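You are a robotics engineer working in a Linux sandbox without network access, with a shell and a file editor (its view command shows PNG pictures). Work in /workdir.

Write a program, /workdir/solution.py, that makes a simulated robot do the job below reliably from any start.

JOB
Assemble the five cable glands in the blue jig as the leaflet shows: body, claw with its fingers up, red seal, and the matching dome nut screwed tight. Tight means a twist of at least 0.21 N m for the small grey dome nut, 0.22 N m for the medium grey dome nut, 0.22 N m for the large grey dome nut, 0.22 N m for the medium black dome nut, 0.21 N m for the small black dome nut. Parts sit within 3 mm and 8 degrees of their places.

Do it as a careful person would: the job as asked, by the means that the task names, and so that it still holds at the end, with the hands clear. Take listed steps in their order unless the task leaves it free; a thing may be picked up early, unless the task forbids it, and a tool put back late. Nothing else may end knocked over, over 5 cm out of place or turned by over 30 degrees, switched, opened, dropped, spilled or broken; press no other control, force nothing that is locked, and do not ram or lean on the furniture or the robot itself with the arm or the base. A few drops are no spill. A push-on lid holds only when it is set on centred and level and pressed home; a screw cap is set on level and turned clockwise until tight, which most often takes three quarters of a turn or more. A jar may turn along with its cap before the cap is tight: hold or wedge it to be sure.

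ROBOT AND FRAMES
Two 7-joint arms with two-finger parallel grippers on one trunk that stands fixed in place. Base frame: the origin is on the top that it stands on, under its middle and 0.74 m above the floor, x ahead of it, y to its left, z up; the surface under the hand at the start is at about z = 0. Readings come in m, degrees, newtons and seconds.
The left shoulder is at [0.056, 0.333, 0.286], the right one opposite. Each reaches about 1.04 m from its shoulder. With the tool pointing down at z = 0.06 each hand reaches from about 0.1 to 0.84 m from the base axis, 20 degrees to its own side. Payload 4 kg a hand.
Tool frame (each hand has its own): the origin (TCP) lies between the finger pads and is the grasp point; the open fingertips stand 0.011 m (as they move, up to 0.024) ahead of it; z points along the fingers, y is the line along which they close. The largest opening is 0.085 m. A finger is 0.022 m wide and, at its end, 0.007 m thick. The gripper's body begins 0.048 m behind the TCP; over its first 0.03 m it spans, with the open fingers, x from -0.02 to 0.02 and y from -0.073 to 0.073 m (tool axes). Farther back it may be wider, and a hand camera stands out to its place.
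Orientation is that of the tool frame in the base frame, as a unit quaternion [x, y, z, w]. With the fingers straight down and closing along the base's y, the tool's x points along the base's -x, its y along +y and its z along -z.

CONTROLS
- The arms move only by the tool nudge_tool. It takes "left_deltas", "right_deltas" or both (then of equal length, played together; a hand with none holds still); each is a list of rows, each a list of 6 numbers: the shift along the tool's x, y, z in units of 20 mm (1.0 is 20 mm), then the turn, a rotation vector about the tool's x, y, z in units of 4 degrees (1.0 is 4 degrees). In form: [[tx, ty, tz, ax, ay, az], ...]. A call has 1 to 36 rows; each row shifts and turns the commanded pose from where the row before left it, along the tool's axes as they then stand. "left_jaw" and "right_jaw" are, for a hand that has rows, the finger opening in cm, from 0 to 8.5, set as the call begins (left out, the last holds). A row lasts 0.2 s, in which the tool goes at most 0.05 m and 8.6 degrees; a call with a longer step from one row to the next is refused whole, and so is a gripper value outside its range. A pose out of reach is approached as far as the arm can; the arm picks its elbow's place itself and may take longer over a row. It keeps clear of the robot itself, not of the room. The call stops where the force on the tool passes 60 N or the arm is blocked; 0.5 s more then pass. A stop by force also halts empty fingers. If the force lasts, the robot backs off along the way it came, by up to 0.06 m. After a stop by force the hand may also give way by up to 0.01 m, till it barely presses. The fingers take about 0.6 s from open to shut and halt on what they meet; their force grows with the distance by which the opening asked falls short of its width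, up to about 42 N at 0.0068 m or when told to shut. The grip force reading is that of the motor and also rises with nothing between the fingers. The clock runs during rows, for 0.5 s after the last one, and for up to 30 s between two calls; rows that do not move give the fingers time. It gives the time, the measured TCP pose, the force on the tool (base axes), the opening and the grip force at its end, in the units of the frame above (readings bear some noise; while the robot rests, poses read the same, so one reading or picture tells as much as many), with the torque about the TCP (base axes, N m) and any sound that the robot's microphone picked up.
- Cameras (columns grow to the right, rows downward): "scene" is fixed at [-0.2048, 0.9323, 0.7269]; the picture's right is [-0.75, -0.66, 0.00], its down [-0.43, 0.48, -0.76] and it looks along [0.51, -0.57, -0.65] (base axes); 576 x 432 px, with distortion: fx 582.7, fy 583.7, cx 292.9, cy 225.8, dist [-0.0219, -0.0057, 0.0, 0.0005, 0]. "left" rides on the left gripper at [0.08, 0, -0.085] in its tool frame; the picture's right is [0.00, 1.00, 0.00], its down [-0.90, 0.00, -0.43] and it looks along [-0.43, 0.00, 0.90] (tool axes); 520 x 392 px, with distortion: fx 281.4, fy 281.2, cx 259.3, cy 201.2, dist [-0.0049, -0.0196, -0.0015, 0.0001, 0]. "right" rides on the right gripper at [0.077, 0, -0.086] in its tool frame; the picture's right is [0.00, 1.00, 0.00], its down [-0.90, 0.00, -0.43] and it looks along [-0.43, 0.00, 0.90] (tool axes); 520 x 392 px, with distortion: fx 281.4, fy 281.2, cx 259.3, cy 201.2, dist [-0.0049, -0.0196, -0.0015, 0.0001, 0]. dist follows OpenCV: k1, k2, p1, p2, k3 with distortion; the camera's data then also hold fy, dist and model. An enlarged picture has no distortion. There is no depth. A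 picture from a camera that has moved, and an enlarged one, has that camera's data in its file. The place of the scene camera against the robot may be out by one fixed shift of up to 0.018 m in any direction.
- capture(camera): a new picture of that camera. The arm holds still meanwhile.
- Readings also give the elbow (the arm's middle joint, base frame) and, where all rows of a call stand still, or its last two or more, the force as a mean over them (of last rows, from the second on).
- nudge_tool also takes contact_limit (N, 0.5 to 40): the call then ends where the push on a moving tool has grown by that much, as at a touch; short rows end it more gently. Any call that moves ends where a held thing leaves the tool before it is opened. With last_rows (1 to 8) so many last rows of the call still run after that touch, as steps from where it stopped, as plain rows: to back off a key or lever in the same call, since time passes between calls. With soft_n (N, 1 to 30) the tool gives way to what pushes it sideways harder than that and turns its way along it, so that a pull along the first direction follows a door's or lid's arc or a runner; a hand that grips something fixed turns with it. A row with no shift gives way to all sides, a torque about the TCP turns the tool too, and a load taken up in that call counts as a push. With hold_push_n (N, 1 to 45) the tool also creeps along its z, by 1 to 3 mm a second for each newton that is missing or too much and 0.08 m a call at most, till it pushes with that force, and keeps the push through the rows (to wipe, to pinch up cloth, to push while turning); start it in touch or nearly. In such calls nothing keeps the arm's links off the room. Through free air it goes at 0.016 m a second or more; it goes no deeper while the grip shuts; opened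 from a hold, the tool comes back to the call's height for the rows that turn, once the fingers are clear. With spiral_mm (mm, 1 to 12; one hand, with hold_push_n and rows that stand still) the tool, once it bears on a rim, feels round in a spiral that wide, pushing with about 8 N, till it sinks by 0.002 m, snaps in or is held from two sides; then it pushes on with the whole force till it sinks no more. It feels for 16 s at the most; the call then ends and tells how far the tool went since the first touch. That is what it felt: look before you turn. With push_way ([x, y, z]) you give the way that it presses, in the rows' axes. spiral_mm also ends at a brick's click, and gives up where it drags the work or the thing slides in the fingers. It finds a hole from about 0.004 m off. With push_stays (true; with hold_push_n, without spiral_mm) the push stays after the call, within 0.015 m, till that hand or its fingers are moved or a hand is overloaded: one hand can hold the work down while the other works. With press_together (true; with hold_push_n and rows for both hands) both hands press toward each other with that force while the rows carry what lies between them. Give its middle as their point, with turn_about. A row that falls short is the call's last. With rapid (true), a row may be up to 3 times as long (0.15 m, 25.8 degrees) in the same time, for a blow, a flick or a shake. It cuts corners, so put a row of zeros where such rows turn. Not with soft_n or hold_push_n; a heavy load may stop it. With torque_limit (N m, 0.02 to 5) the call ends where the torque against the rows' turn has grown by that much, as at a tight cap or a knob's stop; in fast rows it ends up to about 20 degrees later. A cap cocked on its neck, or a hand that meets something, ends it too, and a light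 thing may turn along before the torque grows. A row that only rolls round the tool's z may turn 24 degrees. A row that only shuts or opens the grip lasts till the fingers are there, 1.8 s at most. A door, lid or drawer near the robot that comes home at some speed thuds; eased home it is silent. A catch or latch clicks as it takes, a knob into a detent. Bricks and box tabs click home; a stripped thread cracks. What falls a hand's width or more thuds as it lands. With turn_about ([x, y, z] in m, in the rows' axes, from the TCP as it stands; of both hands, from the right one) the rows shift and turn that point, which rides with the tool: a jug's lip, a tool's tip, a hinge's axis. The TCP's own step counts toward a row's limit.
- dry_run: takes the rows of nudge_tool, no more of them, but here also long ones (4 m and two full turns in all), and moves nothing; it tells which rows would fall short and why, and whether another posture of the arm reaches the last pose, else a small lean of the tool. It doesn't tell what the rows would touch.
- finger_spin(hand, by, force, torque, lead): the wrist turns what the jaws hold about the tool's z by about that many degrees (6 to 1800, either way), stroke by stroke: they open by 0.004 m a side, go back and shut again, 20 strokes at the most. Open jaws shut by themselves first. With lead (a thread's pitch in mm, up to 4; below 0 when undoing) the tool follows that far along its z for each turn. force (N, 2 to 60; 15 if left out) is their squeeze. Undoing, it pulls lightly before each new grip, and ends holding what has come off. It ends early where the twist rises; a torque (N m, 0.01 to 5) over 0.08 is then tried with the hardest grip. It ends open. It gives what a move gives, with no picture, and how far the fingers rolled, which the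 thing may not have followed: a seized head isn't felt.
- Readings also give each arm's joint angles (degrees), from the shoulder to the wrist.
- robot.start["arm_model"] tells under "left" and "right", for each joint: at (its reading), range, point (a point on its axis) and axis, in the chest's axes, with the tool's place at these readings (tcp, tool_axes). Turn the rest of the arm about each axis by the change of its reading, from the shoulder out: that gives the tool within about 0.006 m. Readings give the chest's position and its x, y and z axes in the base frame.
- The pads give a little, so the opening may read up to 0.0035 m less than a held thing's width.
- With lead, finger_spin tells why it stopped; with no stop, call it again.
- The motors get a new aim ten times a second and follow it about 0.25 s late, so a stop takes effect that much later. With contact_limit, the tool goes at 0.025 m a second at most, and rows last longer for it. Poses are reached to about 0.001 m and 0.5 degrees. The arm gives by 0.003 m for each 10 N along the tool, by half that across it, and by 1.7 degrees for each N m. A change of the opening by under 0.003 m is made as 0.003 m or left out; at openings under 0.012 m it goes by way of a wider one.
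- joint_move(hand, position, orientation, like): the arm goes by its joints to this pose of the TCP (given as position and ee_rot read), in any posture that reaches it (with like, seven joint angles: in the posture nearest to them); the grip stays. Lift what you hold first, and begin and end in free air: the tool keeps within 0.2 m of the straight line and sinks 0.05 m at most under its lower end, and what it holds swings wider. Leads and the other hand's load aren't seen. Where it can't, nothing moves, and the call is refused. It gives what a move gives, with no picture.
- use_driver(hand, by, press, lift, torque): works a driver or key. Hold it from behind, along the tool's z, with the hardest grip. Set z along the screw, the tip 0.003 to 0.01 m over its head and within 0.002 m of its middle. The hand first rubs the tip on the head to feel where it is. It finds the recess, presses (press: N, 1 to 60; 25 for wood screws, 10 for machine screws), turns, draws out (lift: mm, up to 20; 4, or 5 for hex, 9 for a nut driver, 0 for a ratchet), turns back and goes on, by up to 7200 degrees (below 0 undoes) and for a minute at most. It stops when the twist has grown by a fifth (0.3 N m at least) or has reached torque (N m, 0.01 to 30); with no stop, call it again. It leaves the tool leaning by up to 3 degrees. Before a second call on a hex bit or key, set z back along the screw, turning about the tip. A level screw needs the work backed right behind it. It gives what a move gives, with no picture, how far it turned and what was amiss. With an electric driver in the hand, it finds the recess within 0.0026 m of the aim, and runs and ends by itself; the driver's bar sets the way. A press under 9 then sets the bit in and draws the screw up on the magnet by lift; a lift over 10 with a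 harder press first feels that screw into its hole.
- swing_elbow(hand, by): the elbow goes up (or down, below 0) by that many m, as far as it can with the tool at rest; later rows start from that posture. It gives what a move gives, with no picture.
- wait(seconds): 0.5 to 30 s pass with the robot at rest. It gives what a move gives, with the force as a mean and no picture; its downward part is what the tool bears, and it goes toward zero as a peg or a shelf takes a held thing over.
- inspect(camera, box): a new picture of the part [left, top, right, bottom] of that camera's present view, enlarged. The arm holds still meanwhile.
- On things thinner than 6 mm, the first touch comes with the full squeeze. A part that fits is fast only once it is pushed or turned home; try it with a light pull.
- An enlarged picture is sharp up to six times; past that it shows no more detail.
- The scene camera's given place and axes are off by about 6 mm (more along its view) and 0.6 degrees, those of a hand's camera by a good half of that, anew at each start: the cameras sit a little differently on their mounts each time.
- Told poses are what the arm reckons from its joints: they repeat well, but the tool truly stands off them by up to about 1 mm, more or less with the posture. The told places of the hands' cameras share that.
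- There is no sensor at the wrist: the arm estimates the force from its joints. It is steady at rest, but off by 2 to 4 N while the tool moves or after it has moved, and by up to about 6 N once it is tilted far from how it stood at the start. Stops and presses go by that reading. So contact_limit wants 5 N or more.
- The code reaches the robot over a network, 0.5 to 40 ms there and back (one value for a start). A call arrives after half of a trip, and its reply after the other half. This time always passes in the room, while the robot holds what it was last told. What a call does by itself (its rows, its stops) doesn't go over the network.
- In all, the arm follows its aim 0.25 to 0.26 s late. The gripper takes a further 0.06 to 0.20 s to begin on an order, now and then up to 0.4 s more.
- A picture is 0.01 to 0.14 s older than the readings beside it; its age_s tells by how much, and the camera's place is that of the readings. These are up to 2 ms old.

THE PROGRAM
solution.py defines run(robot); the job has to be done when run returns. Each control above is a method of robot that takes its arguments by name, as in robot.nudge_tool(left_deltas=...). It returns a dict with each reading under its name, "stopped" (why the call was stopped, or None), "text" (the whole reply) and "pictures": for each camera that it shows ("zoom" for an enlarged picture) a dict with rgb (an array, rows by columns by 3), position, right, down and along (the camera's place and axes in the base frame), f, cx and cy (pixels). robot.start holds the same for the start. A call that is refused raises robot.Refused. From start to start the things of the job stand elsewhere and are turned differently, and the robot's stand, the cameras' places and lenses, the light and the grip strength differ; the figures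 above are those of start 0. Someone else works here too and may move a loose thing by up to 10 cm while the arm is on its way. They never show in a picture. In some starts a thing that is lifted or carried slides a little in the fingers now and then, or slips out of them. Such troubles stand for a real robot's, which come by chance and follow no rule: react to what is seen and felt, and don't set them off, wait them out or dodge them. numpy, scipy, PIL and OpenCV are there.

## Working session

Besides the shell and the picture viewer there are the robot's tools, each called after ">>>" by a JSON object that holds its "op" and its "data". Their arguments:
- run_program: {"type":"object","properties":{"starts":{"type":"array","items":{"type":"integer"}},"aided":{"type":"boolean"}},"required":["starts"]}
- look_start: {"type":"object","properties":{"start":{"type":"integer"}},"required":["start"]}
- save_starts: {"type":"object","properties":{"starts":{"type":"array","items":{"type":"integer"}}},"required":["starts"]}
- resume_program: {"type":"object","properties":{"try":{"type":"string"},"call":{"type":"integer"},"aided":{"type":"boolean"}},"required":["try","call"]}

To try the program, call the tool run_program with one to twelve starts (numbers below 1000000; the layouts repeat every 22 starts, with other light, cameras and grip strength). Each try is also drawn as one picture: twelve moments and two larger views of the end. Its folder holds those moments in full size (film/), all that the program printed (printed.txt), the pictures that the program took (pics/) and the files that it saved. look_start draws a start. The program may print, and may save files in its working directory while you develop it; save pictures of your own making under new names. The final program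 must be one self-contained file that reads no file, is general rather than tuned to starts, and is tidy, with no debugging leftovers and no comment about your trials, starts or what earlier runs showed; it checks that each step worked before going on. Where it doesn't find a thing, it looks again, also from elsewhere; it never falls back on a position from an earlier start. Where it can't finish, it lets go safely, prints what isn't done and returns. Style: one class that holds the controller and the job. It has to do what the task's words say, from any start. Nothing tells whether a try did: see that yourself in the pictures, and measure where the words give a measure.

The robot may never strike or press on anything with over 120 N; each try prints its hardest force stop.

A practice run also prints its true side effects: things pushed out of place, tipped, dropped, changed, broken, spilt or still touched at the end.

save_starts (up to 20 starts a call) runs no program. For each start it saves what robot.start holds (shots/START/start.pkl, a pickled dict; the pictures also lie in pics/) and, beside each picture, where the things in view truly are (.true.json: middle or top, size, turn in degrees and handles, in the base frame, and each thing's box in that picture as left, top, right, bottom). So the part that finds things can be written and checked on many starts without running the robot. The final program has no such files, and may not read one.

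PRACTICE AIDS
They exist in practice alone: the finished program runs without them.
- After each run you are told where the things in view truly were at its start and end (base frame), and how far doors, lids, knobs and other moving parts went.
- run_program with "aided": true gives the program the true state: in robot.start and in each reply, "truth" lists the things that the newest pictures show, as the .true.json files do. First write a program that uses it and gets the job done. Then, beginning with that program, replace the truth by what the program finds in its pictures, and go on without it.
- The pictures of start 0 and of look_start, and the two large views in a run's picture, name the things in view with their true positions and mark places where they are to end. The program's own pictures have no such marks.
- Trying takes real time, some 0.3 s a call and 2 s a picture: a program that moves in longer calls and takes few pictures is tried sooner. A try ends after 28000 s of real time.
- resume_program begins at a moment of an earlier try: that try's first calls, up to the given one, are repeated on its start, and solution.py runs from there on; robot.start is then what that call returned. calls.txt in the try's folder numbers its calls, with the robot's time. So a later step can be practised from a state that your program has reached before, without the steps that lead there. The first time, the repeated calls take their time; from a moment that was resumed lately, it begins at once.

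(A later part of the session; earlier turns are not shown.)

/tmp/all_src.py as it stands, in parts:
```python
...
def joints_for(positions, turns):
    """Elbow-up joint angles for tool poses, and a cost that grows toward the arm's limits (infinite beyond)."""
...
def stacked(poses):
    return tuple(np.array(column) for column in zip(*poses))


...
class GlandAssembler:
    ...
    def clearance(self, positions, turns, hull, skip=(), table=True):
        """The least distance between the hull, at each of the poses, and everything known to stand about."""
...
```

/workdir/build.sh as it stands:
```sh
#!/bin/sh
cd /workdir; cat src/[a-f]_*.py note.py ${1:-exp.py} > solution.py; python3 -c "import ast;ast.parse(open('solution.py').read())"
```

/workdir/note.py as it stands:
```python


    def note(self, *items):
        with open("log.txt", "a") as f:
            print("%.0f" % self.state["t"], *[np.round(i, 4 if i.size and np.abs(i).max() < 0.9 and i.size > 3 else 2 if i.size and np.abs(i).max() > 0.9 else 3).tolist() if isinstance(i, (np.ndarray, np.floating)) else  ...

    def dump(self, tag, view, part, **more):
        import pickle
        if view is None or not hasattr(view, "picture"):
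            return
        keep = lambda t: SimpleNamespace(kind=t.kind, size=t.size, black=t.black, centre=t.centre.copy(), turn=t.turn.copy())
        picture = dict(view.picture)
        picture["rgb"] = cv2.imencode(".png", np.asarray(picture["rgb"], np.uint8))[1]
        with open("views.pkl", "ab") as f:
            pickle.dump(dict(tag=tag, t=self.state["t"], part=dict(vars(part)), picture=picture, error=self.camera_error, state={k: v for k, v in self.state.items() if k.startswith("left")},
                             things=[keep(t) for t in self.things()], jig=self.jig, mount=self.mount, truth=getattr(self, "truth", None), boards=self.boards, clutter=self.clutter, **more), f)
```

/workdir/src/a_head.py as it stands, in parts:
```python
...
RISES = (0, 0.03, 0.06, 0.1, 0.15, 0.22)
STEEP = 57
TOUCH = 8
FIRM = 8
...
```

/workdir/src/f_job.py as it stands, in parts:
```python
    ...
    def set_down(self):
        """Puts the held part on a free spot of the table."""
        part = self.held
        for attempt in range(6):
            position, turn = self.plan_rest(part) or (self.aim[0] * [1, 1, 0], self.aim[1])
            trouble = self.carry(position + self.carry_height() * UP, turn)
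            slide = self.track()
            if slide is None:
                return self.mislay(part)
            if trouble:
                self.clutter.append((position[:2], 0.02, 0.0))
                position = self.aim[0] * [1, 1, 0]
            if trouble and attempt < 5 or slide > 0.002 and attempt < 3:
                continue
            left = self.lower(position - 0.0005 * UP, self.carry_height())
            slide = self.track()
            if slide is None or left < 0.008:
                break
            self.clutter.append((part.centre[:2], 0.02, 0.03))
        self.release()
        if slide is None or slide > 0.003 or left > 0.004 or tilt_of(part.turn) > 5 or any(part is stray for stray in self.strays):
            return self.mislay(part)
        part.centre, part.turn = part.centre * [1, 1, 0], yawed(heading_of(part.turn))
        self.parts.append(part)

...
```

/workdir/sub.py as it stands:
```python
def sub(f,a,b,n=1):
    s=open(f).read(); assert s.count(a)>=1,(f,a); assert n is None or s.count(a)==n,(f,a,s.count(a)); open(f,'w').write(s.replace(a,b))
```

```bash
cd /workdir && sed -n 380,720p src_032/f_job.py
```

```text
        part.centre, part.turn = position + turn @ part.look[0], turn @ part.look[1]
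        if self.state["left_grip_width"] < self.opening + 0.0008 or self.state["left_gripper_force"] < FIRM / 4:
            return None
        view = self.view_of(part, others)
        position, turn = view.tool
        part.centre, part.turn = position + turn @ part.look[0], turn @ part.look[1]
        self.dump("track", view, part, others=[(o.kind, o.size, o.centre, o.turn) for o in others])
        pitch = swing(turn[:, 1], 25, position + turn[:, 2] * (fingertip(part.width) - 0.004) - part.centre)
        across, along = shift(turn[:, 0], 0.006), shift(turn[:, 2], 0.007)
        roll = [swing(part.turn[:, 2], 25)] * (part.kind == "body")
        nearby = np.array([across, along, pitch] + roll) * 0.08
        best = fit([view], lambda eye: part.trace, part.centre, part.turn, nearby)
        for sweep in ([along] + roll, [along, pitch] + roll, [across, along, pitch]):
            if best[2] < (0.85 if roll else 0.7):
                centre, rotation, _ = fit([view], lambda eye: part.trace, part.centre, part.turn, sweep)
                other = fit([view], lambda eye: part.trace, centre, rotation, nearby)
                best = other if other[2] > best[2] + 0.05 else best
        centre, rotation, score = best
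        slide = np.linalg.norm(centre - part.centre + skin(part.kind, part.size) @ (rotation - part.turn).T, axis=1).max()
        self.note("  track", "%.2f" % score, "%.1f" % (slide * 1000), "off", self.off, *([(centre - part.centre) @ turn * 1000, Rotation.from_matrix(rotation @ part.turn.T).as_rotvec(degrees=True) @ turn, "w %.1f" % ((self.state["left_grip_width"] - part.width) * 1000)] if slide > 0.001 or score < 0.5 else []))
        if score < 0.4:
            slide = 0.005
        elif slide < 0.0005:
            slide = 0.0
        else:
            look = turn.T @ (centre - position), turn.T @ rotation
            part.grasp, part.look = (part.grasp[0] + look[0] - part.look[0], look[1]), look
        part.centre, part.turn, part.slid = position + turn @ part.grasp[0], turn @ part.grasp[1], part.slid + slide
        return slide

    def carry_height(self):
        tops = [part.centre[2] + HEIGHT[part.kind] for pocket in self.pockets for part in pocket.stack]
        return max([HEIGHT["body"]] + tops) + 0.012

    def route(self, position, turn):
        """Poses that take the held part to a pose, low over the other things, or None."""
        hull = self.hull()
        lowest = (self.aim[0] + hull[:, :3] @ self.aim[1].T)[:, 2].min()
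        start = self.aim[0] + max(self.carry_height() - lowest, 0) * UP
        for extra, pace in product((0, 0.015, 0.04, 0.1, 0.2), (1, 0.3, 3)):
            lifted = start + extra * UP, self.aim[1]
            way = arc(lifted, (position + extra * UP, turn), pace) or [lifted]
            gaps = self.clearance(*stacked(way), hull)
            if np.isfinite(joints_for(*stacked(way))[1]).all() and gaps.min() > min(0.008, gaps[0] - 0.001, gaps[-1] - 0.001):
                self.note("  carry", extra, pace, len(way), "gap %.3f" % gaps.min())
                return between(self.aim, lifted, 0.02) + way + between(way[-1], (position, turn))
        return None

    def carry(self, position, turn):
        """Takes the held part to a pose. Returns why it stopped short, or None."""
        way = self.route(position, turn)
        if way is None:
            self.note("  carry by joints")
            return self.rise() or self.fly(position + 0.06 * UP, turn) or self.move(position)
        return self.follow(way)

    def release(self):
        part, self.held = self.held, None
        self.grip(part.width + 0.01)
        self.rise()

    def mislay(self, part):
        """Notes that a part is somewhere near its last place, in an unknown attitude."""
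        self.note("  MISLAID", part.kind, part.size, part.centre, self.state["stopped"])
        self.held, self.parts, self.strays = None, without(self.parts, part), without(self.strays, part) + [part]

    def set_down(self):
        """Puts the held part on a free spot of the table."""
        part = self.held
        for attempt in range(6):
            position, turn = self.plan_rest(part) or (self.aim[0] * [1, 1, 0], self.aim[1])
            trouble = self.carry(position + self.carry_height() * UP, turn)
            slide = self.track()
            if slide is None:
                return self.mislay(part)
            if attempt < 3 and (trouble or slide > 0.002):
                continue
            left = self.lower(position - 0.0005 * UP, self.carry_height())
            slide = self.track()
            if slide is None or left < 0.008:
                break
            self.clutter.append((part.centre[:2], 0.02, 0.03))
        self.release()
        if slide is None or slide > 0.003 or left > 0.004 or tilt_of(part.turn) > 5 or any(part is stray for stray in self.strays):
            return self.mislay(part)
        part.centre, part.turn = part.centre * [1, 1, 0], yawed(heading_of(part.turn))
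        self.parts.append(part)

    def aside(self, position, turn, support):
        """A place near a tool pose from which the camera looks as straight down on the support as it can."""
        offset = (position + turn @ self.mount.eye - support.centre) * [1, 1, 0]
        places = position - offset * np.linspace(0.8, 0, 7)[:, None]
        far_edge = support.centre * [1, 1, 0] + 0.03 * UP + (girth(support) + 0.008) * unit(offset)
        cut_off = project(self.mount, (far_edge - places) @ turn)[:, 1] < 5
        cost = self.strain([(place, turn) for place in places], self.held.width, rises=(0,))
        return places[int(np.argmin(np.minimum(cost, 99) - np.arange(7)[::-1] / 2 + 20 * cut_off))]

    def insert(self, pocket):
        """Puts the held part in its place in the pocket and lets go, or else sets it down."""
        part = self.held
        support = {"body": pocket, "seal": pocket.stack and pocket.stack[-1]}.get(part.kind) or pocket.stack[0]
        for _ in range(4):
            strain, rotation = self.plan_seat(part, part.grasp, pocket)
            if not np.isfinite(strain) or part.slid > 0.0025:
                break
            position, turn = tool_pose(part.grasp, support.centre * [1, 1, 0] + self.carry_height() * UP, rotation)
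            trouble = self.carry(self.aside(position, turn, support), turn)
            slide = self.track()
            if slide is None:
                return self.mislay(part)
            if trouble or slide > 0.001:
                continue
            self.note("  aside", "%.0f" % np.degrees(np.arccos(unit(self.aim[0] + turn @ self.mount.eye - support.centre - 0.03 * UP)[2])))
            if self.refine(support, self.view_of(support, [pocket, part] + pocket.stack), 0.002) < 0.45 and not pocket.in_doubt:
                pocket.in_doubt = True
                break
            foot = support.centre * [1, 1, 0] + (SEAT[part.kind] + DROP[part.kind]) * UP
            position, turn = tool_pose(part.grasp, foot, rotation)
            self.move(position + (self.carry_height() - foot[2]) * UP, turn)
            left = self.lower(position, MOUTH[part.kind] - foot[2] + (0.015 if part.kind in HEXAGONAL else 0.005))
            if abs(foot[2] + left - MOUTH[part.kind]) < 0.0025:
                self.feel_in()
            slide = self.track([pocket] + pocket.stack)
            entered = part.centre[2] < MOUTH[part.kind] - 0.001 and tilt_of(part.turn) < 8
            # A nut that is round the seal may have caught the thread, and would lift the gland out of the jig.
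            if slide is None or entered or part.kind == "nut" and part.centre[2] < SEAT["seal"] + HEIGHT["seal"] - 0.004:
                self.release()
                part.centre, part.turn = foot - DROP[part.kind] * UP, rotation
                pocket.in_doubt = not self.seated(part, pocket)
                return pocket.stack.append(part)
            pocket.in_doubt = True
        return self.set_down()

    def seated(self, part, pocket):
        """Whether a slanting picture shows a part level in its place."""
        view = self.view_of(part, [pocket] + pocket.stack)
        self.dump("seated", view, part)
        centre, rotation, level = fit([view], outline_of(part), part.centre, part.turn, level_freedoms(part, 0.003, 15))
        if level > 0.45:
            part.turn = rotation
        _, turn, leaning = fit([view], outline_of(part), part.centre, part.turn,
                               level_freedoms(part, 0.004)[:2] + [swing((1, 0, 0), 10), swing((0, 1, 0), 10)])
        self.note("  seated", part.kind, part.size, "%.2f" % level, (centre - part.centre) @ self.aim[1][:, :2] * 1000, "tilt %.1f" % tilt_of(turn), "%.2f" % leaning)
        return level > 0.45 and np.linalg.norm(centre - part.centre) < 0.0023 and (tilt_of(turn) < 6 or leaning < level + 0.02)

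    def disturbed(self, pocket):
        """Whether a fresh look finds the topmost part in a pocket out of its place."""
        part = pocket.stack[-1]
        return self.face(middle_of(part), 0.16, slant=30) and not self.seated(part, pocket)

    # ---- screwing

    def plan_stroke(self, pocket, nut):
        """Lean, starting yaw and sweep of the best clockwise stroke on the nut's flats, or None."""
        flat = heading_of(nut.turn) + 90
        yaws = flat - np.arange(0, 360, 10)
        options = []
        for lean in (0, 12, -12, 18, -18, 24, -24):
            poses = [tool_pose(grasp_of(nut, yaw, lean), nut.centre * [1, 1, 0] + (SEAT["nut"] - SINK) * UP, nut.turn)
                     for yaw in yaws]
            cost = self.strain(poses, grip_width(nut) * 1.155 + 0.008, pocket.stack, rises=(0,))
            for first, sweep in product(range(0, 36, 6), (60, 120, 180)):
                worst = np.roll(cost, -first)[:sweep // 10 + 1].max()
                options.append((worst + 300 / sweep + (lean / 15) ** 2, lean, yaws[first], sweep))
        best = min(options)
        self.note("  stroke", best)
        return best[1:] if np.isfinite(best[0]) else None

    def tighten(self, pocket):
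        """Screws the nut down, stroke by stroke, until the twist ends a stroke and at once the next. Returns whether so."""
        nut = pocket.stack[-1]
        plan = self.plan_stroke(pocket, nut)
        if not plan:
            return False
        lean, first, sweep = plan
        clear = grip_width(nut) * 1.155 + 0.008
        grasp = grasp_of(nut, 0, lean)[0], facing(0, lean).T
        turned, stops, tight = (SEAT["nut"] - nut.centre[2]) / PITCH * 360, 0, False

        def pose_at(yaw):
            foot = nut.centre * [1, 1, 0] + (SEAT["nut"] - PITCH * min(turned, TRAVEL) / 360) * UP
            return tool_pose(grasp, foot, yawed(yaw))

        def swept(start, end, step):
            count = int(abs(end - start) / (step if lean == 0 else min(step, 8)) + 0.999)
            return [pose_at(yaw) for yaw in np.linspace(start, end, count + 1)]

        position, turn = pose_at(first)
        self.grip(clear)
        if self.fly(position + HOVER * UP, turn) or self.lower(position, 0.025) > 0.003:
            self.rise()
            return False
        start = end = first
        for _ in range(2 * TRAVEL // sweep):
            self.settle()
            self.grip(grip_width(nut) - SQUEEZE["nut"])
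            width = self.state["left_grip_width"] - grip_width(nut)  # DEV
            if self.state["left_grip_width"] < grip_width(nut) - 0.003:
                break
            options = {"hold_push_n": 5} if turned < 170 else {}
            step = 4 if stops else 8 if options or turned + sweep > TRAVEL - 180 else 16
            stopped = self.follow(swept(start, first - sweep, step)[1:], torque_limit=TWIST, **options)
            end = first - sweep / 2 + wrap(yaw_of(self.pose()[1]) - first + sweep / 2)
            turned += start - end
            stops = stops + 1 if "torque" in (stopped or "") else 0
            tight = stops > 1 and start - end < 25 and turned > TRAVEL / 2
            self.note("  turn", round(turned), "w %.1f" % (width * 1000), "z %.1f" % ((self.pose()[0] - pose_at(end)[0])[2] * 1000), (self.pose()[0] - pose_at(end)[0])[:2] * 1000, self.state["left_contact_force"], self.state["left_ft_torque"][2], stopped and stopped[:40])
            self.grip(clear)
            if options or stopped:
                self.aim = self.pose()
            start = end + 60 * ((first + 3 - end) // 60)
            if tight or stops > 3 or self.follow(swept(end, start, 22)):
                break
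        self.grip(clear)
        self.rise()
        nut.centre[2], nut.turn = SEAT["nut"] - SINK * (1 if tight else min(turned / TRAVEL, 1)), yawed(end - 90)
        return self.seated(nut, pocket) and tight

    # ---- the whole job

    def make_room(self, part):
        """Moves the nearest other loose part away from one that the fingers can't get at."""
        others = sorted(without(self.parts, part), key=lambda other: np.linalg.norm(other.centre - part.centre))
        for other in others[:2]:
            plan = np.linalg.norm(other.centre - part.centre) < 0.09 and self.plan_grasp(other)
            if plan:
                self.clutter.append((middle_of(part)[:2], 0.02, 0.0))
                return self.pick(other, plan) and self.set_down()
        return None

    def recover(self, part):
        """One step toward having a mislaid part in its place or upright on the table."""
        looks = sorted(self.looks, key=lambda look: np.linalg.norm(look.point - part.centre))
        if self.pin_down(part, [(part.centre, part.turn)]) or any(self.examine(part, look) for look in looks):
            self.parts = [other for other in self.parts if np.linalg.norm(middle_of(other) - middle_of(part)) > 0.008]
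            height = np.clip(part.centre[2], SEAT["nut"] - SINK, MOUTH["nut"]) if part.kind == "nut" else SEAT[part.kind]
            seats = [(pocket.centre + height * UP, pocket.stack) for pocket in self.pockets if takes(pocket, part)]
            for foot, group in seats + [(part.centre * [1, 1, 0], self.parts)]:
                if tilt_of(part.turn) < 6 and np.linalg.norm(part.centre - foot) < 0.0025:
                    part.centre[2], part.turn = min(foot[2], SEAT[part.kind]), yawed(heading_of(part.turn))
                    group.append(part)
                    self.note("RECOVERED", part.kind, part.size, part.centre)
                    break
            else:
                plan = self.plan_rescue(part)
                if not plan:
                    return self.make_room(part)
                self.rescues.append(plan.pose)
                return self.pick(part, plan) and self.set_down()
        self.strays = without(self.strays, part)
        return None

    def advance(self, pocket):
        """One try at the next step for a pocket."""
        if pocket.in_doubt and pocket.stack:
            if self.disturbed(pocket):
                self.mislay(pocket.stack.pop())
            pocket.in_doubt = False
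        elif len(pocket.stack) == len(KINDS):
            pocket.tight = self.tighten(pocket)
            if not pocket.tight:
                pocket.tries += TRIES // 6
                self.mislay(pocket.stack.pop())
            self.note("TIGHT", pocket.size, pocket.black, pocket.tight)
        else:
            kind, size, black = needs_of(pocket)[0]
            wanted = SimpleNamespace(kind=kind, size=size, black=black, centre=pocket.centre, turn=np.eye(3))
            part = self.locate(wanted)
            plan = part and self.plan_grasp(part, pocket)
            if not part:
                pocket.tries += TRIES // 3
                self.mislay(wanted)
            elif not plan:
                self.make_room(part)
            elif self.pick(part, plan):
                self.insert(pocket) if plan.direct else self.set_down()
            self.note("STEP", kind, pocket.size, pocket.black, len(pocket.stack) > KINDS.index(kind))

    def work(self):
        """Serves the pockets, mislaid parts first, until each gland is tight or has had all its tries."""
        rescues = 0
        while self.state["t"] < TIME_LIMIT:
            unfinished = [pocket for pocket in self.pockets if not pocket.tight and pocket.tries < TRIES]
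            if self.strays and rescues < 8:
                rescues += 1
                self.recover(self.strays[-1])
            elif unfinished:
                rescues, self.strays = 0, []
                pocket = min(unfinished, key=lambda pocket: (not pocket.in_doubt, ROUND[len(pocket.stack)], -pocket.size, -len(pocket.stack)))
                pocket.tries += 1
                self.advance(pocket)
            else:
                break

    def undone(self):
        """What is left to do, in words, after a last look at each finished gland."""
        for pocket in self.pockets:
            gland = f"the {SIZES[pocket.size]} {'black' if pocket.black else 'grey'} gland"
            if len(pocket.stack) < len(KINDS):
                yield f"{gland} lacks its {', '.join(KINDS[len(pocket.stack):])}"
            elif not pocket.tight:
                yield f"{gland} is not screwed tight"
            elif self.disturbed(pocket):
                yield f"{gland} no longer shows in its pocket"

    def assemble(self):
        """Does the whole job, takes the hand clear and prints what is not done."""
        if not self.park_right_arm():
            undone = ["no gland is assembled: the right arm could not be moved out of the way"]
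        elif not self.find_jig():
            undone = ["no gland is assembled: the jig's pockets were not found"]
        else:
            try:
                self.survey()
                self.work()
            except (self.robot.Refused, ValueError, np.linalg.LinAlgError) as error:
                self.note("CRASH", __import__("traceback").format_exc())
                print("Stopped early:", error)
                self.let_go()
            undone = list(self.undone())
            self.rise(0.08)
        print("Not done: " + "; ".join(undone) + "." if undone else "All five glands are assembled and tight.")

    def let_go(self):
        """Lowers a held part until it rests on something, and opens the fingers."""
        if self.held:
            self.lower(self.aim[0] * [1, 1, 0], 0.08)
            self.release()
```

```bash
cd /workdir && cp -r src src_035 && cp src_032/f_job.py src/f_job.py && cat sub.py && cat > ed.py <<'EOF'
from sub import sub
sub("a_head.py", "STEEP = 57\n", "")
sub("f_job.py", """            gaps = self.clearance(*stacked(way), hull)
            if np.isfinite(joints_for(*stacked(way))[1]).all() and gaps.min() > min(0.008, gaps[0] - 0.001, gaps[-1] - 0.001):
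""", """            gaps = self.clearance(*stacked(way), hull)
            joints, cost = joints_for(*stacked(way))
            steady = np.isfinite(cost).all() and abs(np.diff(joints, axis=0)).max(initial=0) < 60
            if steady and gaps.min() > min(0.008, gaps[0] - 0.001, gaps[-1] - 0.001):
""")
sub("f_job.py", """            if attempt < 3 and (trouble or slide > 0.002):
""", """            if trouble:
                self.clutter.append((position[:2], 0.02, 0.0))
                position = self.aim[0] * [1, 1, 0]
            if trouble and attempt < 5 or slide > 0.002 and attempt < 3:
""")
EOF
python3 ed.py; diff -r src_032 src
```

```text
def sub(f,a,b,n=1):
    s=open(f).read(); assert s.count(a)>=1,(f,a); assert n is None or s.count(a)==n,(f,a,s.count(a)); open(f,'w').write(s.replace(a,b))
diff -r src_032/a_head.py src/a_head.py
58a59,60
> RISES = (0, 0.03, 0.06, 0.1, 0.15, 0.22)
> STEEP = 57
diff -r src_032/e_job.py src/e_job.py
108a109,113
>     def sweeps_clear(self, start, end):
>         """Whether the hand keeps off everything while the joints turn from one posture to another."""
>         gaps = self.clearance(*pose_for(np.linspace(start, end, 25)), self.hull())
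>         return gaps.min() > min(0.015, gaps[0] - 0.004, gaps[-1] - 0.004)
> 
111,114c116,117
<         hull = self.hull()
<         share = np.linspace(0, 1, 25)[:, None]
<         for rise in (0, 0.03, 0.06, 0.1, 0.15, 0.22):
<             level = min(self.aim[0][2], position[2]) + rise
---
>         lowest = min(self.aim[0][2], position[2])
>         for rise in RISES:
116c119
<             stops[:, 2] = np.maximum(stops[:, 2], level)
---
>             stops[:, 2] = np.maximum(stops[:, 2], lowest + rise)
118,120c121,125
<             start = joints[0] if rise else np.array(self.state["left_joint angles"])
<             ends = self.clearance(stops, np.array([self.aim[1], turn]), hull).min()
<             if self.clearance(*pose_for(start + (joints[1] - start) * share), hull).min() > min(0.015, ends - 0.004):
---
>             if stops[0, 2] > self.aim[0][2]:
>                 if rise < RISES[-1] and not self.sweeps_clear(*joints):
>                     continue
>                 self.move(stops[0], step=0.04)
>             if self.sweeps_clear(self.state["left_joint angles"], joints[1]):
122,123c127
<         if rise:
<             self.move(stops[0], step=0.04)
---
>         self.note("  fly", rise, self.state["left_joint angles"][2], self.sweeps_clear(self.state["left_joint angles"], joints[1])) if rise > 0.06 or abs(self.state["left_joint angles"][2]) > 40 else NoneTraceback (most recent call last):
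  File "/workdir/ed.py", line 2, in <module>
    sub("a_head.py", "STEEP = 57\n", "")
    ~~~^^^^^^^^^^^^^^^^^^^^^^^^^^^^^^^^^
  File "/workdir/sub.py", line 2, in sub
    s=open(f).read(); assert s.count(a)>=1,(f,a); assert n is None or s.count(a)==n,(f,a,s.count(a)); open(f,'w').write(s.replace(a,b))
      ~~~~^^^
FileNotFoundError: [Errno 2] No such file or directory: 'a_head.py'
```

```bash
cd /workdir && sed -i 's/"a_head.py"/"src\/a_head.py"/; s/"f_job.py"/"src\/f_job.py"/' ed.py && python3 ed.py; diff src_032/f_job.py src/f_job.py; diff src_032/a_head.py src/a_head.py; ./build.sh; time python3 mock.py 0 2>&1 | tail -5
```

```text
423c423,425
<             if np.isfinite(joints_for(*stacked(way))[1]).all() and gaps.min() > min(0.008, gaps[0] - 0.001, gaps[-1] - 0.001):
---
>             joints, cost = joints_for(*stacked(way))
>             steady = np.isfinite(cost).all() and abs(np.diff(joints, axis=0)).max(initial=0) < 60
>             if steady and gaps.min() > min(0.008, gaps[0] - 0.001, gaps[-1] - 0.001):
455c457,460
<             if attempt < 3 and (trouble or slide > 0.002):
---
>             if trouble:
>                 self.clutter.append((position[:2], 0.02, 0.0))
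>                 position = self.aim[0] * [1, 1, 0]
>             if trouble and attempt < 5 or slide > 0.002 and attempt < 3:
58a59
> RISES = (0, 0.03, 0.06, 0.1, 0.15, 0.22)
All five glands are assembled and tight.
0 placed 20 tight 5 t 1001 calls 514 pics 193 staged 1 cpu 13 []
real	0m15.064s
user	0m14.227s
sys	0m0.249s
```

```bash
cd /workdir && cat x2.py && cat sm.sh && ./build.sh x2.py
```

```text
class Spy:
    def __init__(self, robot):
        self.robot, self.truth = robot, None

    def __getattr__(self, name):
        return getattr(self.robot, name)

    def inspect(self, **k):
        r = self.robot.inspect(**k)
        self.truth = r.get("truth")
        return r


class Dropper(GlandAssembler):
    truth = property(lambda self: self.robot.truth)

    def tighten(self, pocket):
        return True

    def insert(self, pocket):
        part, key = self.held, (id(pocket), self.held.kind)
        if key in self.dropped or self.rng.random() > 0.6:
            if key not in self.dropped and self.rng.random() < 0.5:
                a = self.rng.uniform(0, 6.3); e = self.rng.uniform(0.0012, 0.0025) * np.array([np.cos(a), np.sin(a), 0])
                part.grasp = part.grasp[0] + e, part.grasp[1]
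                self.note("ERROR", part.kind, part.size, e * 1000)
            self.dropped.add(key)
            return super().insert(pocket)
        self.dropped.add(key)
        for _ in range(60):
            spot = part.centre + (pocket.centre - part.centre) * self.rng.uniform(0.2, 1.05)
            turn = facing(yaw_of(self.aim[1]) + self.rng.uniform(-30, 30), self.rng.choice([-1, 1]) * self.rng.uniform(15, 50))
            position = spot * [1, 1, 0] + (self.carry_height() + 0.012) * UP - turn @ part.grasp[0]
            if np.isfinite(self.strain([(position, turn)], part.width + 0.02)[0]):
                self.carry(position, turn)
                self.track()
                self.grip(part.width + 0.012)
                self.note("DROP", part.kind, part.size, part.black, spot[:2])
                return self.mislay(part)
        return super().insert(pocket)

    def advance(self, pocket):
        if self.state["t"] > 1500:
            pocket.tries = TRIES
            return
        super().advance(pocket)

    def recover(self, part):
        super().recover(part)
        if not any(part is stray for stray in self.strays) and not any(part is thing for thing in self.things()):
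            self.note("GAVE UP", part.kind, part.size)
            for pocket in self.pockets:
                if takes(pocket, part):
                    pocket.tries = TRIES
                    break


def run(robot):
    job = Dropper(Spy(robot))
    job.dropped, job.rng = set(), np.random.default_rng(int(1e4 * sum(robot.start["left_position"])))
    job.assemble()
#!/bin/sh
for d in runs/$1_start*; do echo "$(basename $d): tight $(grep -c 'TIGHT.*True$' $d/log.txt) fail $(grep -c 'STEP.*False$' $d/log.txt) setdown $(grep -c 'set down' $d/log.txt) mislaid $(grep -c MISLAID $d/log.txt) slips $(grep -c 'left the tool' $d/log.txt) rescue $(grep -c rescue $d/log.txt) t $(tail -1 $d/log.txt | cut -d' ' -f1)"; done
```

>>> {"op": "run_program", "data": {"starts": [1003,1012,1021,1004,1002,1005,1008,1011], "aided": true}}

```text
start 1003: the program ran to its end; ended at 1515 s after 742 calls; force stops 0; side effects: none; picture: runs/036_start1003/film.png
truly, at the start (base frame, m): small grey gland body middle [0.311, 0.233, 0.015], turned -30.0 degrees; small claw middle [0.208, 0.682, 0.009], turned -83.0 degrees; small seal middle [0.077, 0.255, 0.008], turned -78.0 degrees; medium grey gland body middle [0.297, 0.665, 0.015], turned 3.0 degrees; medium claw middle [0.374, 0.686, 0.009], turned -173.0 degrees; medium seal middle [0.09, 0.539, 0.008], turned -37.0 degrees; large grey gland body middle [0.333, 0.433, 0.015], turned -89.0 degrees; large claw middle [0.035, 0.711, 0.009], turned -87.0 degrees; large seal middle [0.184, 0.239, 0.008], turned 33.0 degrees; medium black gland body middle [0.334, 0.529, 0.015], turned -91.0 degrees; medium claw middle [0.12, 0.625, 0.009], turned -71.0 degrees; medium seal middle [0.085, 0.407, 0.008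], turned 173.0 degrees; small black gland body middle [0.374, 0.24, 0.015], turned -94.0 degrees; small claw middle [-0.013, 0.44, 0.009], turned 79.0 degrees; small seal middle [0.096, 0.13, 0.008], turned 46.0 degrees; small grey dome nut middle [0.341, 0.595, 0.012], turned 101.0 degrees
truly, at the end (base frame, m): small grey gland body middle [0.242, 0.599, 0.021], turned -30.0 degrees; small claw middle [0.242, 0.6, 0.035], turned -76.0 degrees; small seal middle [0.077, 0.255, 0.008], turned -78.0 degrees; medium grey gland body middle [0.242, 0.522, 0.021], turned -30.0 degrees; medium claw middle [0.242, 0.367, 0.035], turned 162.0 degrees; medium seal middle [0.242, 0.522, 0.04], turned 57.0 degrees; large grey gland body middle [0.242, 0.445, 0.021], turned -90.0 degrees; large claw middle [0.242, 0.445, 0.035], turned -130.0 degrees; large seal middle [0.242, 0.445, 0.04], turned 58.0 degrees; medium black gland body middle [0.242, 0.368, 0.021], turned 90.0 degrees; medium claw middle [0.242, 0.522, 0.035], turned -90.0 degrees; medium seal middle [0.241, 0.367, 0.04], turned -1.0 degrees; small black gland body middle [0.242, 0.291, 0.021], turned 90.0 degrees; small claw middle [0.022, 0.595, 0.009], turned 59.0 degrees; small seal middle [0.243, 0.599, 0.04], turned -174.0 degrees; small grey dome nut middle [0.341, 0.595, 0.012], turned 101.0 degrees
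Not done: the small grey gland lacks its nut; the medium grey gland lacks its nut; the large grey gland lacks its nut; the medium black gland lacks its nut; the small black gland lacks its claw, seal, nut.

start 1012: the program ran to its end; ended at 1589 s after 676 calls; force stops 0; side effects: none; picture: runs/036_start1012/film.png
truly, at the start (base frame, m): small grey gland body middle [0.185, 0.403, 0.015], turned 48.0 degrees; small claw middle [0.1, 0.531, 0.009], turned -14.0 degrees; medium grey gland body middle [0.169, 0.605, 0.015], turned -150.0 degrees; medium claw middle [0.456, 0.448, 0.009], turned 67.0 degrees; medium seal middle [0.114, 0.261, 0.008], turned 128.0 degrees; large grey gland body middle [0.386, 0.438, 0.015], turned -180.0 degrees; large claw middle [0.376, 0.592, 0.009], turned 58.0 degrees; large seal middle [0.175, 0.47, 0.008], turned -10.0 degrees; medium black gland body middle [0.08, 0.443, 0.015], turned -177.0 degrees; medium claw middle [0.391, 0.68, 0.009], turned -180.0 degrees; medium seal middle [0.29, 0.676, 0.008], turned 175.0 degrees; small black gland body middle [0.356, 0.16, 0.015], turned 173.0 degrees; small claw middle [0.473, 0.585, 0.009], turned 82.0 degrees; small seal middle [0.399, 0.256, 0.008], turned 162.0 degrees; small grey dome nut middle [0.423, 0.501, 0.012], turned -88.0 degrees; medium grey dome nut middle [0.458, 0.252, 0.012], turned -168.0 degrees
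truly, at the end (base frame, m): small grey gland body middle [0.292, 0.549, 0.021], turned -30.0 degrees; small claw middle [0.292, 0.548, 0.035], turned -64.0 degrees; small seal middle [0.402, 0.636, 0.008], turned 131.0 degrees; medium grey gland body middle [0.292, 0.472, 0.021], turned 151.0 degrees; medium claw middle [0.291, 0.472, 0.035], turned 45.0 degrees; medium seal middle [0.294, 0.317, 0.04], turned -65.0 degrees; large grey gland body middle [0.292, 0.395, 0.021], turned -90.0 degrees; large claw middle [0.292, 0.396, 0.04], turned 77.0 degrees; large seal middle [0.132, 0.605, 0.008], turned 19.0 degrees; medium black gland body middle [0.292, 0.318, 0.021], turned -90.0 degrees; medium claw middle [0.293, 0.317, 0.035], turned 133.0 degrees; medium seal middle [0.291, 0.473, 0.04], turned 145.0 degrees; small black gland body middle [0.292, 0.241, 0.021], turned -150.0 degrees; small claw middle [0.473, 0.585, 0.009], turned 82.0 degrees; small seal middle [0.399, 0.256, 0.008], turned 162.0 degrees; small grey dome nut middle [0.423, 0.501, 0.012], turned -88.0 degrees
Not done: the small grey gland lacks its seal, nut; the medium grey gland lacks its nut; the large grey gland lacks its claw, seal, nut; the medium black gland lacks its nut; the small black gland lacks its claw, seal, nut.

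start 1021: the program ran to its end; ended at 1511 s after 737 calls; force stops 0; side effects: cg body1 on the floor; picture: runs/036_start1021/film.png
truly, at the start (base frame, m): small grey gland body middle [0.37, 0.178, 0.015], turned -10.0 degrees; small claw middle [0.264, 0.693, 0.009], turned 143.0 degrees; small seal middle [0.144, 0.57, 0.008], turned 103.0 degrees; medium grey gland body middle [0.434, 0.551, 0.015], turned -133.0 degrees; medium claw middle [0.166, 0.467, 0.009], turned 176.0 degrees; large grey gland body middle [0.388, 0.395, 0.015], turned -65.0 degrees; large claw middle [0.211, 0.639, 0.009], turned -89.0 degrees; large seal middle [0.052, 0.12, 0.008], turned -120.0 degrees; medium black gland body middle [0.32, 0.635, 0.015], turned -108.0 degrees; medium claw middle [0.404, 0.646, 0.009], turned 86.0 degrees; medium seal middle [0.187, 0.405, 0.008], turned -91.0 degrees; small black gland body middle [0.438, 0.475, 0.015], turned 97.0 degrees; small claw middle [0.218, 0.518, 0.009], turned -73.0 degrees; small seal middle [0.158, 0.308, 0.008], turned -36.0 degrees; small grey dome nut middle [0.485, 0.644, 0.012], turned 179.0 degrees; medium grey dome nut middle [0.356, 0.481, 0.012], turned -12.0 degrees
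truly, at the end (base frame, m): small grey gland body middle [0.603, 1.385, -0.725], turned 74.0 degrees; small claw middle [0.264, 0.693, 0.009], turned 143.0 degrees; small seal middle [0.29, 0.24, 0.04], turned 13.0 degrees; medium grey gland body middle [0.293, 0.472, 0.021], turned -150.0 degrees; medium claw middle [0.293, 0.472, 0.035], turned 163.0 degrees; medium seal middle [0.292, 0.317, 0.04], turned 108.0 degrees; large grey gland body middle [0.292, 0.395, 0.021], turned 30.0 degrees; large claw middle [0.292, 0.397, 0.035], turned -28.0 degrees; large seal middle [0.292, 0.397, 0.04], turned -68.0 degrees; medium black gland body middle [0.292, 0.318, 0.021], turned -150.0 degrees; medium seal middle [0.293, 0.473, 0.04], turned -93.0 degrees; small black gland body middle [0.292, 0.241, 0.021], turned -150.0 degrees; small claw middle [0.291, 0.24, 0.035], turned -136.0 degrees; small seal middle [0.158, 0.308, 0.008], turned -36.0 degrees; small grey dome nut middle [0.484, 0.653, 0.012], turned 173.0 degrees; medium grey dome nut middle [0.293, 0.472, 0.046], turned 0.0 degrees
Not done: the small grey gland lacks its body, claw, seal, nut; the small black gland is not screwed tight.

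start 1004: the program ran to its end; ended at 1744 s after 826 calls; force stops 0; side effects: none; picture: runs/036_start1004/film.png
truly, at the start (base frame, m): small grey gland body middle [0.371, 0.53, 0.015], turned -104.0 degrees; small claw middle [0.309, 0.787, 0.009], turned -134.0 degrees; small seal middle [0.103, 0.407, 0.008], turned 74.0 degrees; medium grey gland body middle [0.221, 0.74, 0.015], turned -130.0 degrees; medium claw middle [0.367, 0.299, 0.009], turned 101.0 degrees; medium seal middle [0.199, 0.528, 0.008], turned -82.0 degrees; large grey gland body middle [0.406, 0.661, 0.015], turned 91.0 degrees; large claw middle [0.015, 0.658, 0.009], turned -114.0 degrees; large seal middle [0.232, 0.269, 0.008], turned 100.0 degrees; medium black gland body middle [0.202, 0.604, 0.015], turned -11.0 degrees; medium claw middle [0.134, 0.524, 0.009], turned 158.0 degrees; medium seal middle [0.383, 0.394, 0.008], turned 15.0 degrees; small black gland body middle [0.152, 0.316, 0.015], turned -138.0 degrees; small claw middle [0.122, 0.623, 0.009], turned -39.0 degrees; small seal middle [0.191, 0.463, 0.008], turned -139.0 degrees; small grey dome nut middle [0.34, 0.735, 0.012], turned 100.0 degrees
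truly, at the end (base frame, m): small grey gland body middle [0.292, 0.649, 0.021], turned 30.0 degrees; small claw middle [0.309, 0.787, 0.009], turned -134.0 degrees; small seal middle [0.103, 0.407, 0.008], turned 74.0 degrees; medium grey gland body middle [0.292, 0.572, 0.021], turned -149.0 degrees; medium claw middle [0.371, 0.29, 0.009], turned 103.0 degrees; medium seal middle [0.199, 0.528, 0.008], turned -82.0 degrees; large grey gland body middle [0.292, 0.495, 0.021], turned -30.0 degrees; large claw middle [0.402, 0.644, 0.009], turned 83.0 degrees; large seal middle [0.402, 0.644, 0.014], turned 74.0 degrees; medium black gland body middle [0.292, 0.418, 0.021], turned -30.0 degrees; medium claw middle [0.134, 0.524, 0.009], turned 158.0 degrees; medium seal middle [0.383, 0.394, 0.008], turned 15.0 degrees; small black gland body middle [0.292, 0.341, 0.021], turned -29.0 degrees; small claw middle [0.105, 0.629, 0.009], turned -42.0 degrees; small seal middle [0.191, 0.463, 0.008], turned -139.0 degrees; small grey dome nut middle [0.34, 0.735, 0.012], turned 100.0 degrees
Not done: the small grey gland lacks its claw, seal, nut; the medium grey gland lacks its claw, seal, nut; the large grey gland lacks its seal, nut; the medium black gland lacks its claw, seal, nut; the small black gland lacks its claw, seal, nut.

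start 1002: the program ran to its end; ended at 1574 s after 803 calls; force stops 0; side effects: none; picture: runs/036_start1002/film.png
truly, at the start (base frame, m): small grey gland body middle [0.146, 0.267, 0.015], turned -94.0 degrees; small claw middle [0.209, 0.345, 0.009], turned -43.0 degrees; small seal middle [0.145, 0.367, 0.008], turned -93.0 degrees; medium grey gland body middle [0.43, 0.471, 0.015], turned -166.0 degrees; medium claw middle [0.206, 0.505, 0.009], turned -153.0 degrees; medium seal middle [0.342, 0.074, 0.008], turned 178.0 degrees; large grey gland body middle [0.388, 0.295, 0.015], turned -65.0 degrees; large claw middle [0.32, 0.565, 0.009], turned -52.0 degrees; large seal middle [0.208, 0.066, 0.008], turned 121.0 degrees; medium black gland body middle [0.039, 0.429, 0.015], turned 23.0 degrees; medium claw middle [0.44, 0.539, 0.009], turned 81.0 degrees; medium seal middle [0.06, 0.232, 0.008], turned -38.0 degrees; small black gland body middle [0.136, 0.023, 0.015], turned -73.0 degrees; small claw middle [0.132, 0.327, 0.009], turned -153.0 degrees; small seal middle [0.451, 0.062, 0.008], turned 12.0 degrees; small grey dome nut middle [0.51, 0.552, 0.012], turned 24.0 degrees
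truly, at the end (base frame, m): small grey gland body middle [0.292, 0.449, 0.021], turned 90.0 degrees; small claw middle [0.292, 0.14, 0.035], turned 149.0 degrees; small seal middle [0.292, 0.14, 0.04], turned -27.0 degrees; medium grey gland body middle [0.292, 0.372, 0.021], turned 30.0 degrees; medium claw middle [0.292, 0.217, 0.035], turned 134.0 degrees; medium seal middle [0.291, 0.371, 0.04], turned -140.0 degrees; large grey gland body middle [0.292, 0.295, 0.021], turned -90.0 degrees; large seal middle [0.291, 0.293, 0.04], turned 166.0 degrees; medium black gland body middle [0.293, 0.218, 0.021], turned 150.0 degrees; medium claw middle [0.291, 0.371, 0.035], turned 39.0 degrees; medium seal middle [0.293, 0.217, 0.04], turned 6.0 degrees; small black gland body middle [0.292, 0.141, 0.021], turned -91.0 degrees; small claw middle [0.291, 0.448, 0.035], turned 27.0 degrees; small seal middle [0.292, 0.447, 0.04], turned 73.0 degrees; small grey dome nut middle [0.51, 0.552, 0.012], turned 24.0 degrees; medium grey dome nut middle [0.292, 0.372, 0.046], turned 105.0 degrees
Not done: the small grey gland lacks its nut; the medium black gland lacks its nut; the small black gland lacks its nut.

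start 1005: the program ran to its end; ended at 1516 s after 766 calls; force stops 0; side effects: none; picture: runs/036_start1005/film.png
truly, at the start (base frame, m): small grey gland body middle [0.507, 0.222, 0.015], turned -109.0 degrees; small claw middle [0.421, 0.696, 0.009], turned 116.0 degrees; small seal middle [0.166, 0.271, 0.008], turned 95.0 degrees; medium grey gland body middle [0.362, 0.727, 0.015], turned 8.0 degrees; medium claw middle [0.322, 0.258, 0.009], turned -67.0 degrees; medium seal middle [0.126, 0.454, 0.008], turned -116.0 degrees; large grey gland body middle [0.178, 0.577, 0.015], turned 6.0 degrees; large claw middle [0.128, 0.657, 0.009], turned -66.0 degrees; large seal middle [0.166, 0.393, 0.008], turned 72.0 degrees; medium black gland body middle [0.182, 0.734, 0.015], turned 66.0 degrees; medium claw middle [0.252, 0.752, 0.009], turned 142.0 degrees; medium seal middle [0.083, 0.582, 0.008], turned -60.0 degrees; small black gland body middle [0.428, 0.198, 0.015], turned -142.0 degrees; small claw middle [0.375, 0.673, 0.009], turned 7.0 degrees; small seal middle [0.188, 0.449, 0.008], turned -79.0 degrees; small grey dome nut middle [0.371, 0.617, 0.012], turned -154.0 degrees
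truly, at the end (base frame, m): small grey gland body middle [0.292, 0.649, 0.021], turned -30.0 degrees; small claw middle [0.292, 0.34, 0.035], turned 180.0 degrees; small seal middle [0.192, 0.735, 0.008], turned -11.0 degrees; medium grey gland body middle [0.292, 0.572, 0.021], turned 30.0 degrees; medium claw middle [0.291, 0.571, 0.035], turned 30.0 degrees; medium seal middle [0.291, 0.571, 0.04], turned -130.0 degrees; large grey gland body middle [0.292, 0.495, 0.021], turned -30.0 degrees; large claw middle [0.292, 0.496, 0.035], turned -111.0 degrees; large seal middle [0.292, 0.497, 0.04], turned 94.0 degrees; medium black gland body middle [0.292, 0.418, 0.021], turned 90.0 degrees; medium claw middle [0.291, 0.418, 0.035], turned 99.0 degrees; medium seal middle [0.291, 0.418, 0.04], turned -82.0 degrees; small black gland body middle [0.292, 0.341, 0.021], turned -149.0 degrees; small claw middle [0.292, 0.649, 0.035], turned 5.0 degrees; small seal middle [0.291, 0.648, 0.04], turned -34.0 degrees; small grey dome nut middle [0.371, 0.617, 0.012], turned -154.0 degrees
Not done: the small grey gland lacks its nut; the medium grey gland lacks its nut; the large grey gland lacks its nut; the medium black gland lacks its nut; the small black gland lacks its seal, nut.

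start 1008: the program ran to its end; ended at 1529 s after 708 calls; force stops 0; side effects: none; picture: runs/036_start1008/film.png
truly, at the start (base frame, m): small grey gland body middle [0.19, 0.515, 0.015], turned -20.0 degrees; small claw middle [0.205, 0.575, 0.009], turned -175.0 degrees; medium grey gland body middle [0.132, 0.692, 0.015], turned -99.0 degrees; medium claw middle [0.146, 0.315, 0.009], turned -132.0 degrees; medium seal middle [0.095, 0.632, 0.008], turned -153.0 degrees; large grey gland body middle [0.352, 0.604, 0.015], turned -98.0 degrees; large claw middle [0.249, 0.747, 0.009], turned -170.0 degrees; large seal middle [0.211, 0.312, 0.008], turned 155.0 degrees; medium black gland body middle [0.107, 0.445, 0.015], turned 21.0 degrees; medium claw middle [0.429, 0.768, 0.009], turned -167.0 degrees; medium seal middle [0.438, 0.194, 0.008], turned -146.0 degrees; small black gland body middle [0.372, 0.502, 0.015], turned 154.0 degrees; small claw middle [0.182, 0.376, 0.009], turned 142.0 degrees; small seal middle [0.359, 0.333, 0.008], turned -63.0 degrees; small grey dome nut middle [0.445, 0.627, 0.012], turned -70.0 degrees; medium grey dome nut middle [0.515, 0.211, 0.012], turned -93.0 degrees
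truly, at the end (base frame, m): small grey gland body middle [0.292, 0.649, 0.021], turned 30.0 degrees; small claw middle [0.292, 0.342, 0.035], turned 125.0 degrees; small seal middle [0.292, 0.342, 0.04], turned 91.0 degrees; medium grey gland body middle [0.292, 0.572, 0.021], turned -90.0 degrees; medium claw middle [0.292, 0.417, 0.035], turned 44.0 degrees; medium seal middle [0.291, 0.572, 0.04], turned 177.0 degrees; large grey gland body middle [0.292, 0.495, 0.021], turned 90.0 degrees; large claw middle [0.292, 0.494, 0.035], turned 160.0 degrees; large seal middle [0.292, 0.493, 0.04], turned -158.0 degrees; medium black gland body middle [0.292, 0.418, 0.021], turned 30.0 degrees; medium claw middle [0.291, 0.572, 0.035], turned -167.0 degrees; medium seal middle [0.292, 0.417, 0.04], turned 158.0 degrees; small black gland body middle [0.292, 0.341, 0.021], turned 150.0 degrees; small claw middle [0.293, 0.65, 0.041], turned -178.0 degrees; small seal middle [0.373, 0.33, 0.008], turned -88.0 degrees; small grey dome nut middle [0.445, 0.627, 0.012], turned -70.0 degrees
Not done: the small grey gland lacks its body, claw, seal, nut; the medium grey gland lacks its nut; the large grey gland lacks its nut; the medium black gland lacks its nut; the small black gland lacks its nut.

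start 1011: the program ran to its end; ended at 1537 s after 758 calls; force stops 0; side effects: none; picture: runs/036_start1011/film.png
truly, at the start (base frame, m): small grey gland body middle [0.215, 0.618, 0.015], turned 47.0 degrees; small claw middle [0.489, 0.738, 0.009], turned -109.0 degrees; small seal middle [0.368, 0.353, 0.008], turned 113.0 degrees; medium grey gland body middle [0.409, 0.666, 0.015], turned 82.0 degrees; medium claw middle [0.163, 0.331, 0.009], turned 71.0 degrees; medium seal middle [0.114, 0.207, 0.008], turned -72.0 degrees; large grey gland body middle [0.369, 0.463, 0.015], turned 15.0 degrees; large claw middle [0.034, 0.722, 0.009], turned 47.0 degrees; large seal middle [0.129, 0.544, 0.008], turned -16.0 degrees; medium black gland body middle [0.386, 0.784, 0.015], turned 140.0 degrees; medium claw middle [0.113, 0.647, 0.009], turned 161.0 degrees; medium seal middle [0.101, 0.475, 0.008], turned 68.0 degrees; small black gland body middle [0.51, 0.229, 0.015], turned -119.0 degrees; small claw middle [0.044, 0.662, 0.009], turned 139.0 degrees; small seal middle [0.141, 0.152, 0.008], turned 24.0 degrees; small grey dome nut middle [0.253, 0.774, 0.012], turned 147.0 degrees
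truly, at the end (base frame, m): small grey gland body middle [0.292, 0.649, 0.021], turned 31.0 degrees; small claw middle [0.292, 0.649, 0.035], turned -115.0 degrees; small seal middle [0.293, 0.65, 0.04], turned 156.0 degrees; medium grey gland body middle [0.291, 0.572, 0.021], turned 90.0 degrees; medium claw middle [0.293, 0.419, 0.035], turned -30.0 degrees; medium seal middle [0.293, 0.419, 0.04], turned -80.0 degrees; large grey gland body middle [0.291, 0.495, 0.021], turned 30.0 degrees; large claw middle [0.291, 0.495, 0.035], turned -14.0 degrees; large seal middle [0.29, 0.494, 0.04], turned -64.0 degrees; medium black gland body middle [0.292, 0.418, 0.021], turned 150.0 degrees; medium claw middle [0.291, 0.573, 0.041], turned -180.0 degrees; medium seal middle [0.101, 0.475, 0.008], turned 68.0 degrees; small black gland body middle [0.292, 0.341, 0.021], turned -29.0 degrees; small claw middle [0.292, 0.342, 0.035], turned -71.0 degrees; small seal middle [0.292, 0.342, 0.04], turned 89.0 degrees; small grey dome nut middle [0.253, 0.774, 0.012], turned 147.0 degrees
Not done: the small grey gland lacks its nut; the medium grey gland lacks its claw, seal, nut; the large grey gland lacks its nut; the medium black gland lacks its nut; the small black gland lacks its nut.
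```

```bash
cd /workdir; ./sm.sh 036; for s in 1003 1012 1021 1004 1002 1005 1008 1011; do d=runs/036_start$s; echo "$s drops $(grep -c ' DROP' $d/log.txt) rec $(grep -c RECOVERED $d/log.txt) gaveup $(grep -c 'GAVE UP' $d/log.txt) refused $(grep -c REFUSED $d/log.txt) stop $(grep -c ' STOP' $d/log.txt) fly $(grep -c ' fly' $d/log.txt) byjoints $(grep -c 'by joints' $d/log.txt)"; done; grep -h -E "REFUSED| STOP" runs/036_start*/log.txt | cut -c1-170 | head -30
```

```text
036_start1002: tight 2 fail 12 setdown 16 mislaid 17 slips 0 rescue 10 t 1573
036_start1003: tight 0 fail 13 setdown 11 mislaid 23 slips 2 rescue 13 t 1514
036_start1004: tight 0 fail 8 setdown 33 mislaid 37 slips 0 rescue 30 t 1743
036_start1005: tight 0 fail 11 setdown 13 mislaid 21 slips 0 rescue 11 t 1512
036_start1008: tight 0 fail 12 setdown 12 mislaid 16 slips 0 rescue 7 t 1528
036_start1011: tight 0 fail 12 setdown 15 mislaid 20 slips 1 rescue 13 t 1523
036_start1012: tight 0 fail 9 setdown 13 mislaid 19 slips 3 rescue 13 t 1585
036_start1021: tight 3 fail 11 setdown 11 mislaid 17 slips 0 rescue 8 t 1509
1003 drops 10 rec 10 gaveup 0 refused 0 stop 4 fly 4 byjoints 0
1012 drops 7 rec 6 gaveup 1 refused 0 stop 2 fly 5 byjoints 0
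1021 drops 9 rec 8 gaveup 1 refused 1 stop 2 fly 7 byjoints 0
1004 drops 5 rec 4 gaveup 0 refused 0 stop 1 fly 7 byjoints 0
1002 drops 7 rec 7 gaveup 0 refused 0 stop 3 fly 8 byjoints 0
1005 drops 9 rec 10 gaveup 0 refused 0 stop 1 fly 6 byjoints 0
1008 drops 7 rec 8 gaveup 1 refused 0 stop 0 fly 6 byjoints 0
1011 drops 9 rec 8 gaveup 1 refused 0 stop 4 fly 9 byjoints 0
102   STOP stopped in row 1 (left hand): it sank and bears again, or is held from two sides; the commanded pose is now the measured one [0.7, 1.7, 1.9] [0.295, 0.293, 0.0
511   STOP stopped in row 1 (left hand): it sank and bears again, or is held from two sides; the commanded pose is now the measured one [0.8, 0.4, 1.3] [0.291, 0.142, 0.0
1278   STOP stopped in row 1 (left hand): it sank and bears again, or is held from two sides; the commanded pose is now the measured one [0.5, 0.8, 3.1] [0.292, 0.138, 0.
213   STOP stopped in row 1 (left hand): it sank and bears again, or is held from two sides; the commanded pose is now the measured one [-0.5, -1.3, -1.1] [0.241, 0.521, 
618   STOP stopped in row 1 (left hand): it sank and bears again, or is held from two sides; the commanded pose is now the measured one [-0.9, -2.5, -1.1] [0.247, 0.446, 
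1141   STOP stopped in row 3 (left hand): the held thing left the tool; the commanded pose is now the measured one [-0.1, -2.5, -2.2] [0.159, 0.551, 0.072]
1479   STOP stopped in row 1 (left hand): it sank and bears again, or is held from two sides; the commanded pose is now the measured one [-0.9, -1.1, -0.8] [0.246, 0.599,
586   STOP stopped in row 1 (left hand): it sank and bears again, or is held from two sides; the commanded pose is now the measured one [0.1, 1.6, 0.5] [0.298, 0.34, 0.05
432   STOP stopped in row 1 (left hand): it sank and bears again, or is held from two sides; the commanded pose is now the measured one [1.3, 2.5, -0.3] [0.292, 0.649, 0.
437   STOP stopped in row 1 (left hand): it sank and bears again, or is held from two sides; the commanded pose is now the measured one [2.0, 1.3, 1.0] [0.292, 0.65, 0.04
473   STOP stopped in row 1 (left hand): it sank and bears again, or is held from two sides; the commanded pose is now the measured one [1.5, -0.1, 0.3] [0.299, 0.34, 0.0
529   STOP stopped in row 1 (left hand): it sank and bears again, or is held from two sides; the commanded pose is now the measured one [2.5, 1.4, 0.6] [0.292, 0.495, 0.0
1101   STOP stopped in row 28 (left hand): the held thing left the tool; the commanded pose is now the measured one [1.8, -1.7, 0.5] [0.284, 0.639, 0.104]
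375   STOP stopped in row 3 (left hand): the held thing left the tool; the commanded pose is now the measured one [0.7, -0.8, 2.9] [0.264, 0.487, 0.093]
408   STOP stopped in row 1 (left hand): the held thing left the tool; the commanded pose is now the measured one [0.1, 1.5, 3.3] [0.237, 0.502, 0.035]
454   REFUSED it found no way there; nothing moved {'hand': 'left', 'position': [0.395068216495695, 0.5836493898094491, 0.1644688316385708], 'like': [-37.126020391757365,
1056   STOP stopped in row 1 (left hand): it sank and bears again, or is held from two sides; the commanded pose is now the measured one [-1.2, -1.2, 0.9] [0.298, 0.318, 
1126   STOP stopped in row 1 (left hand): it sank and bears again, or is held from two sides; the commanded pose is now the measured one [-0.8, 0.5, 1.1] [0.297, 0.238, 0
```

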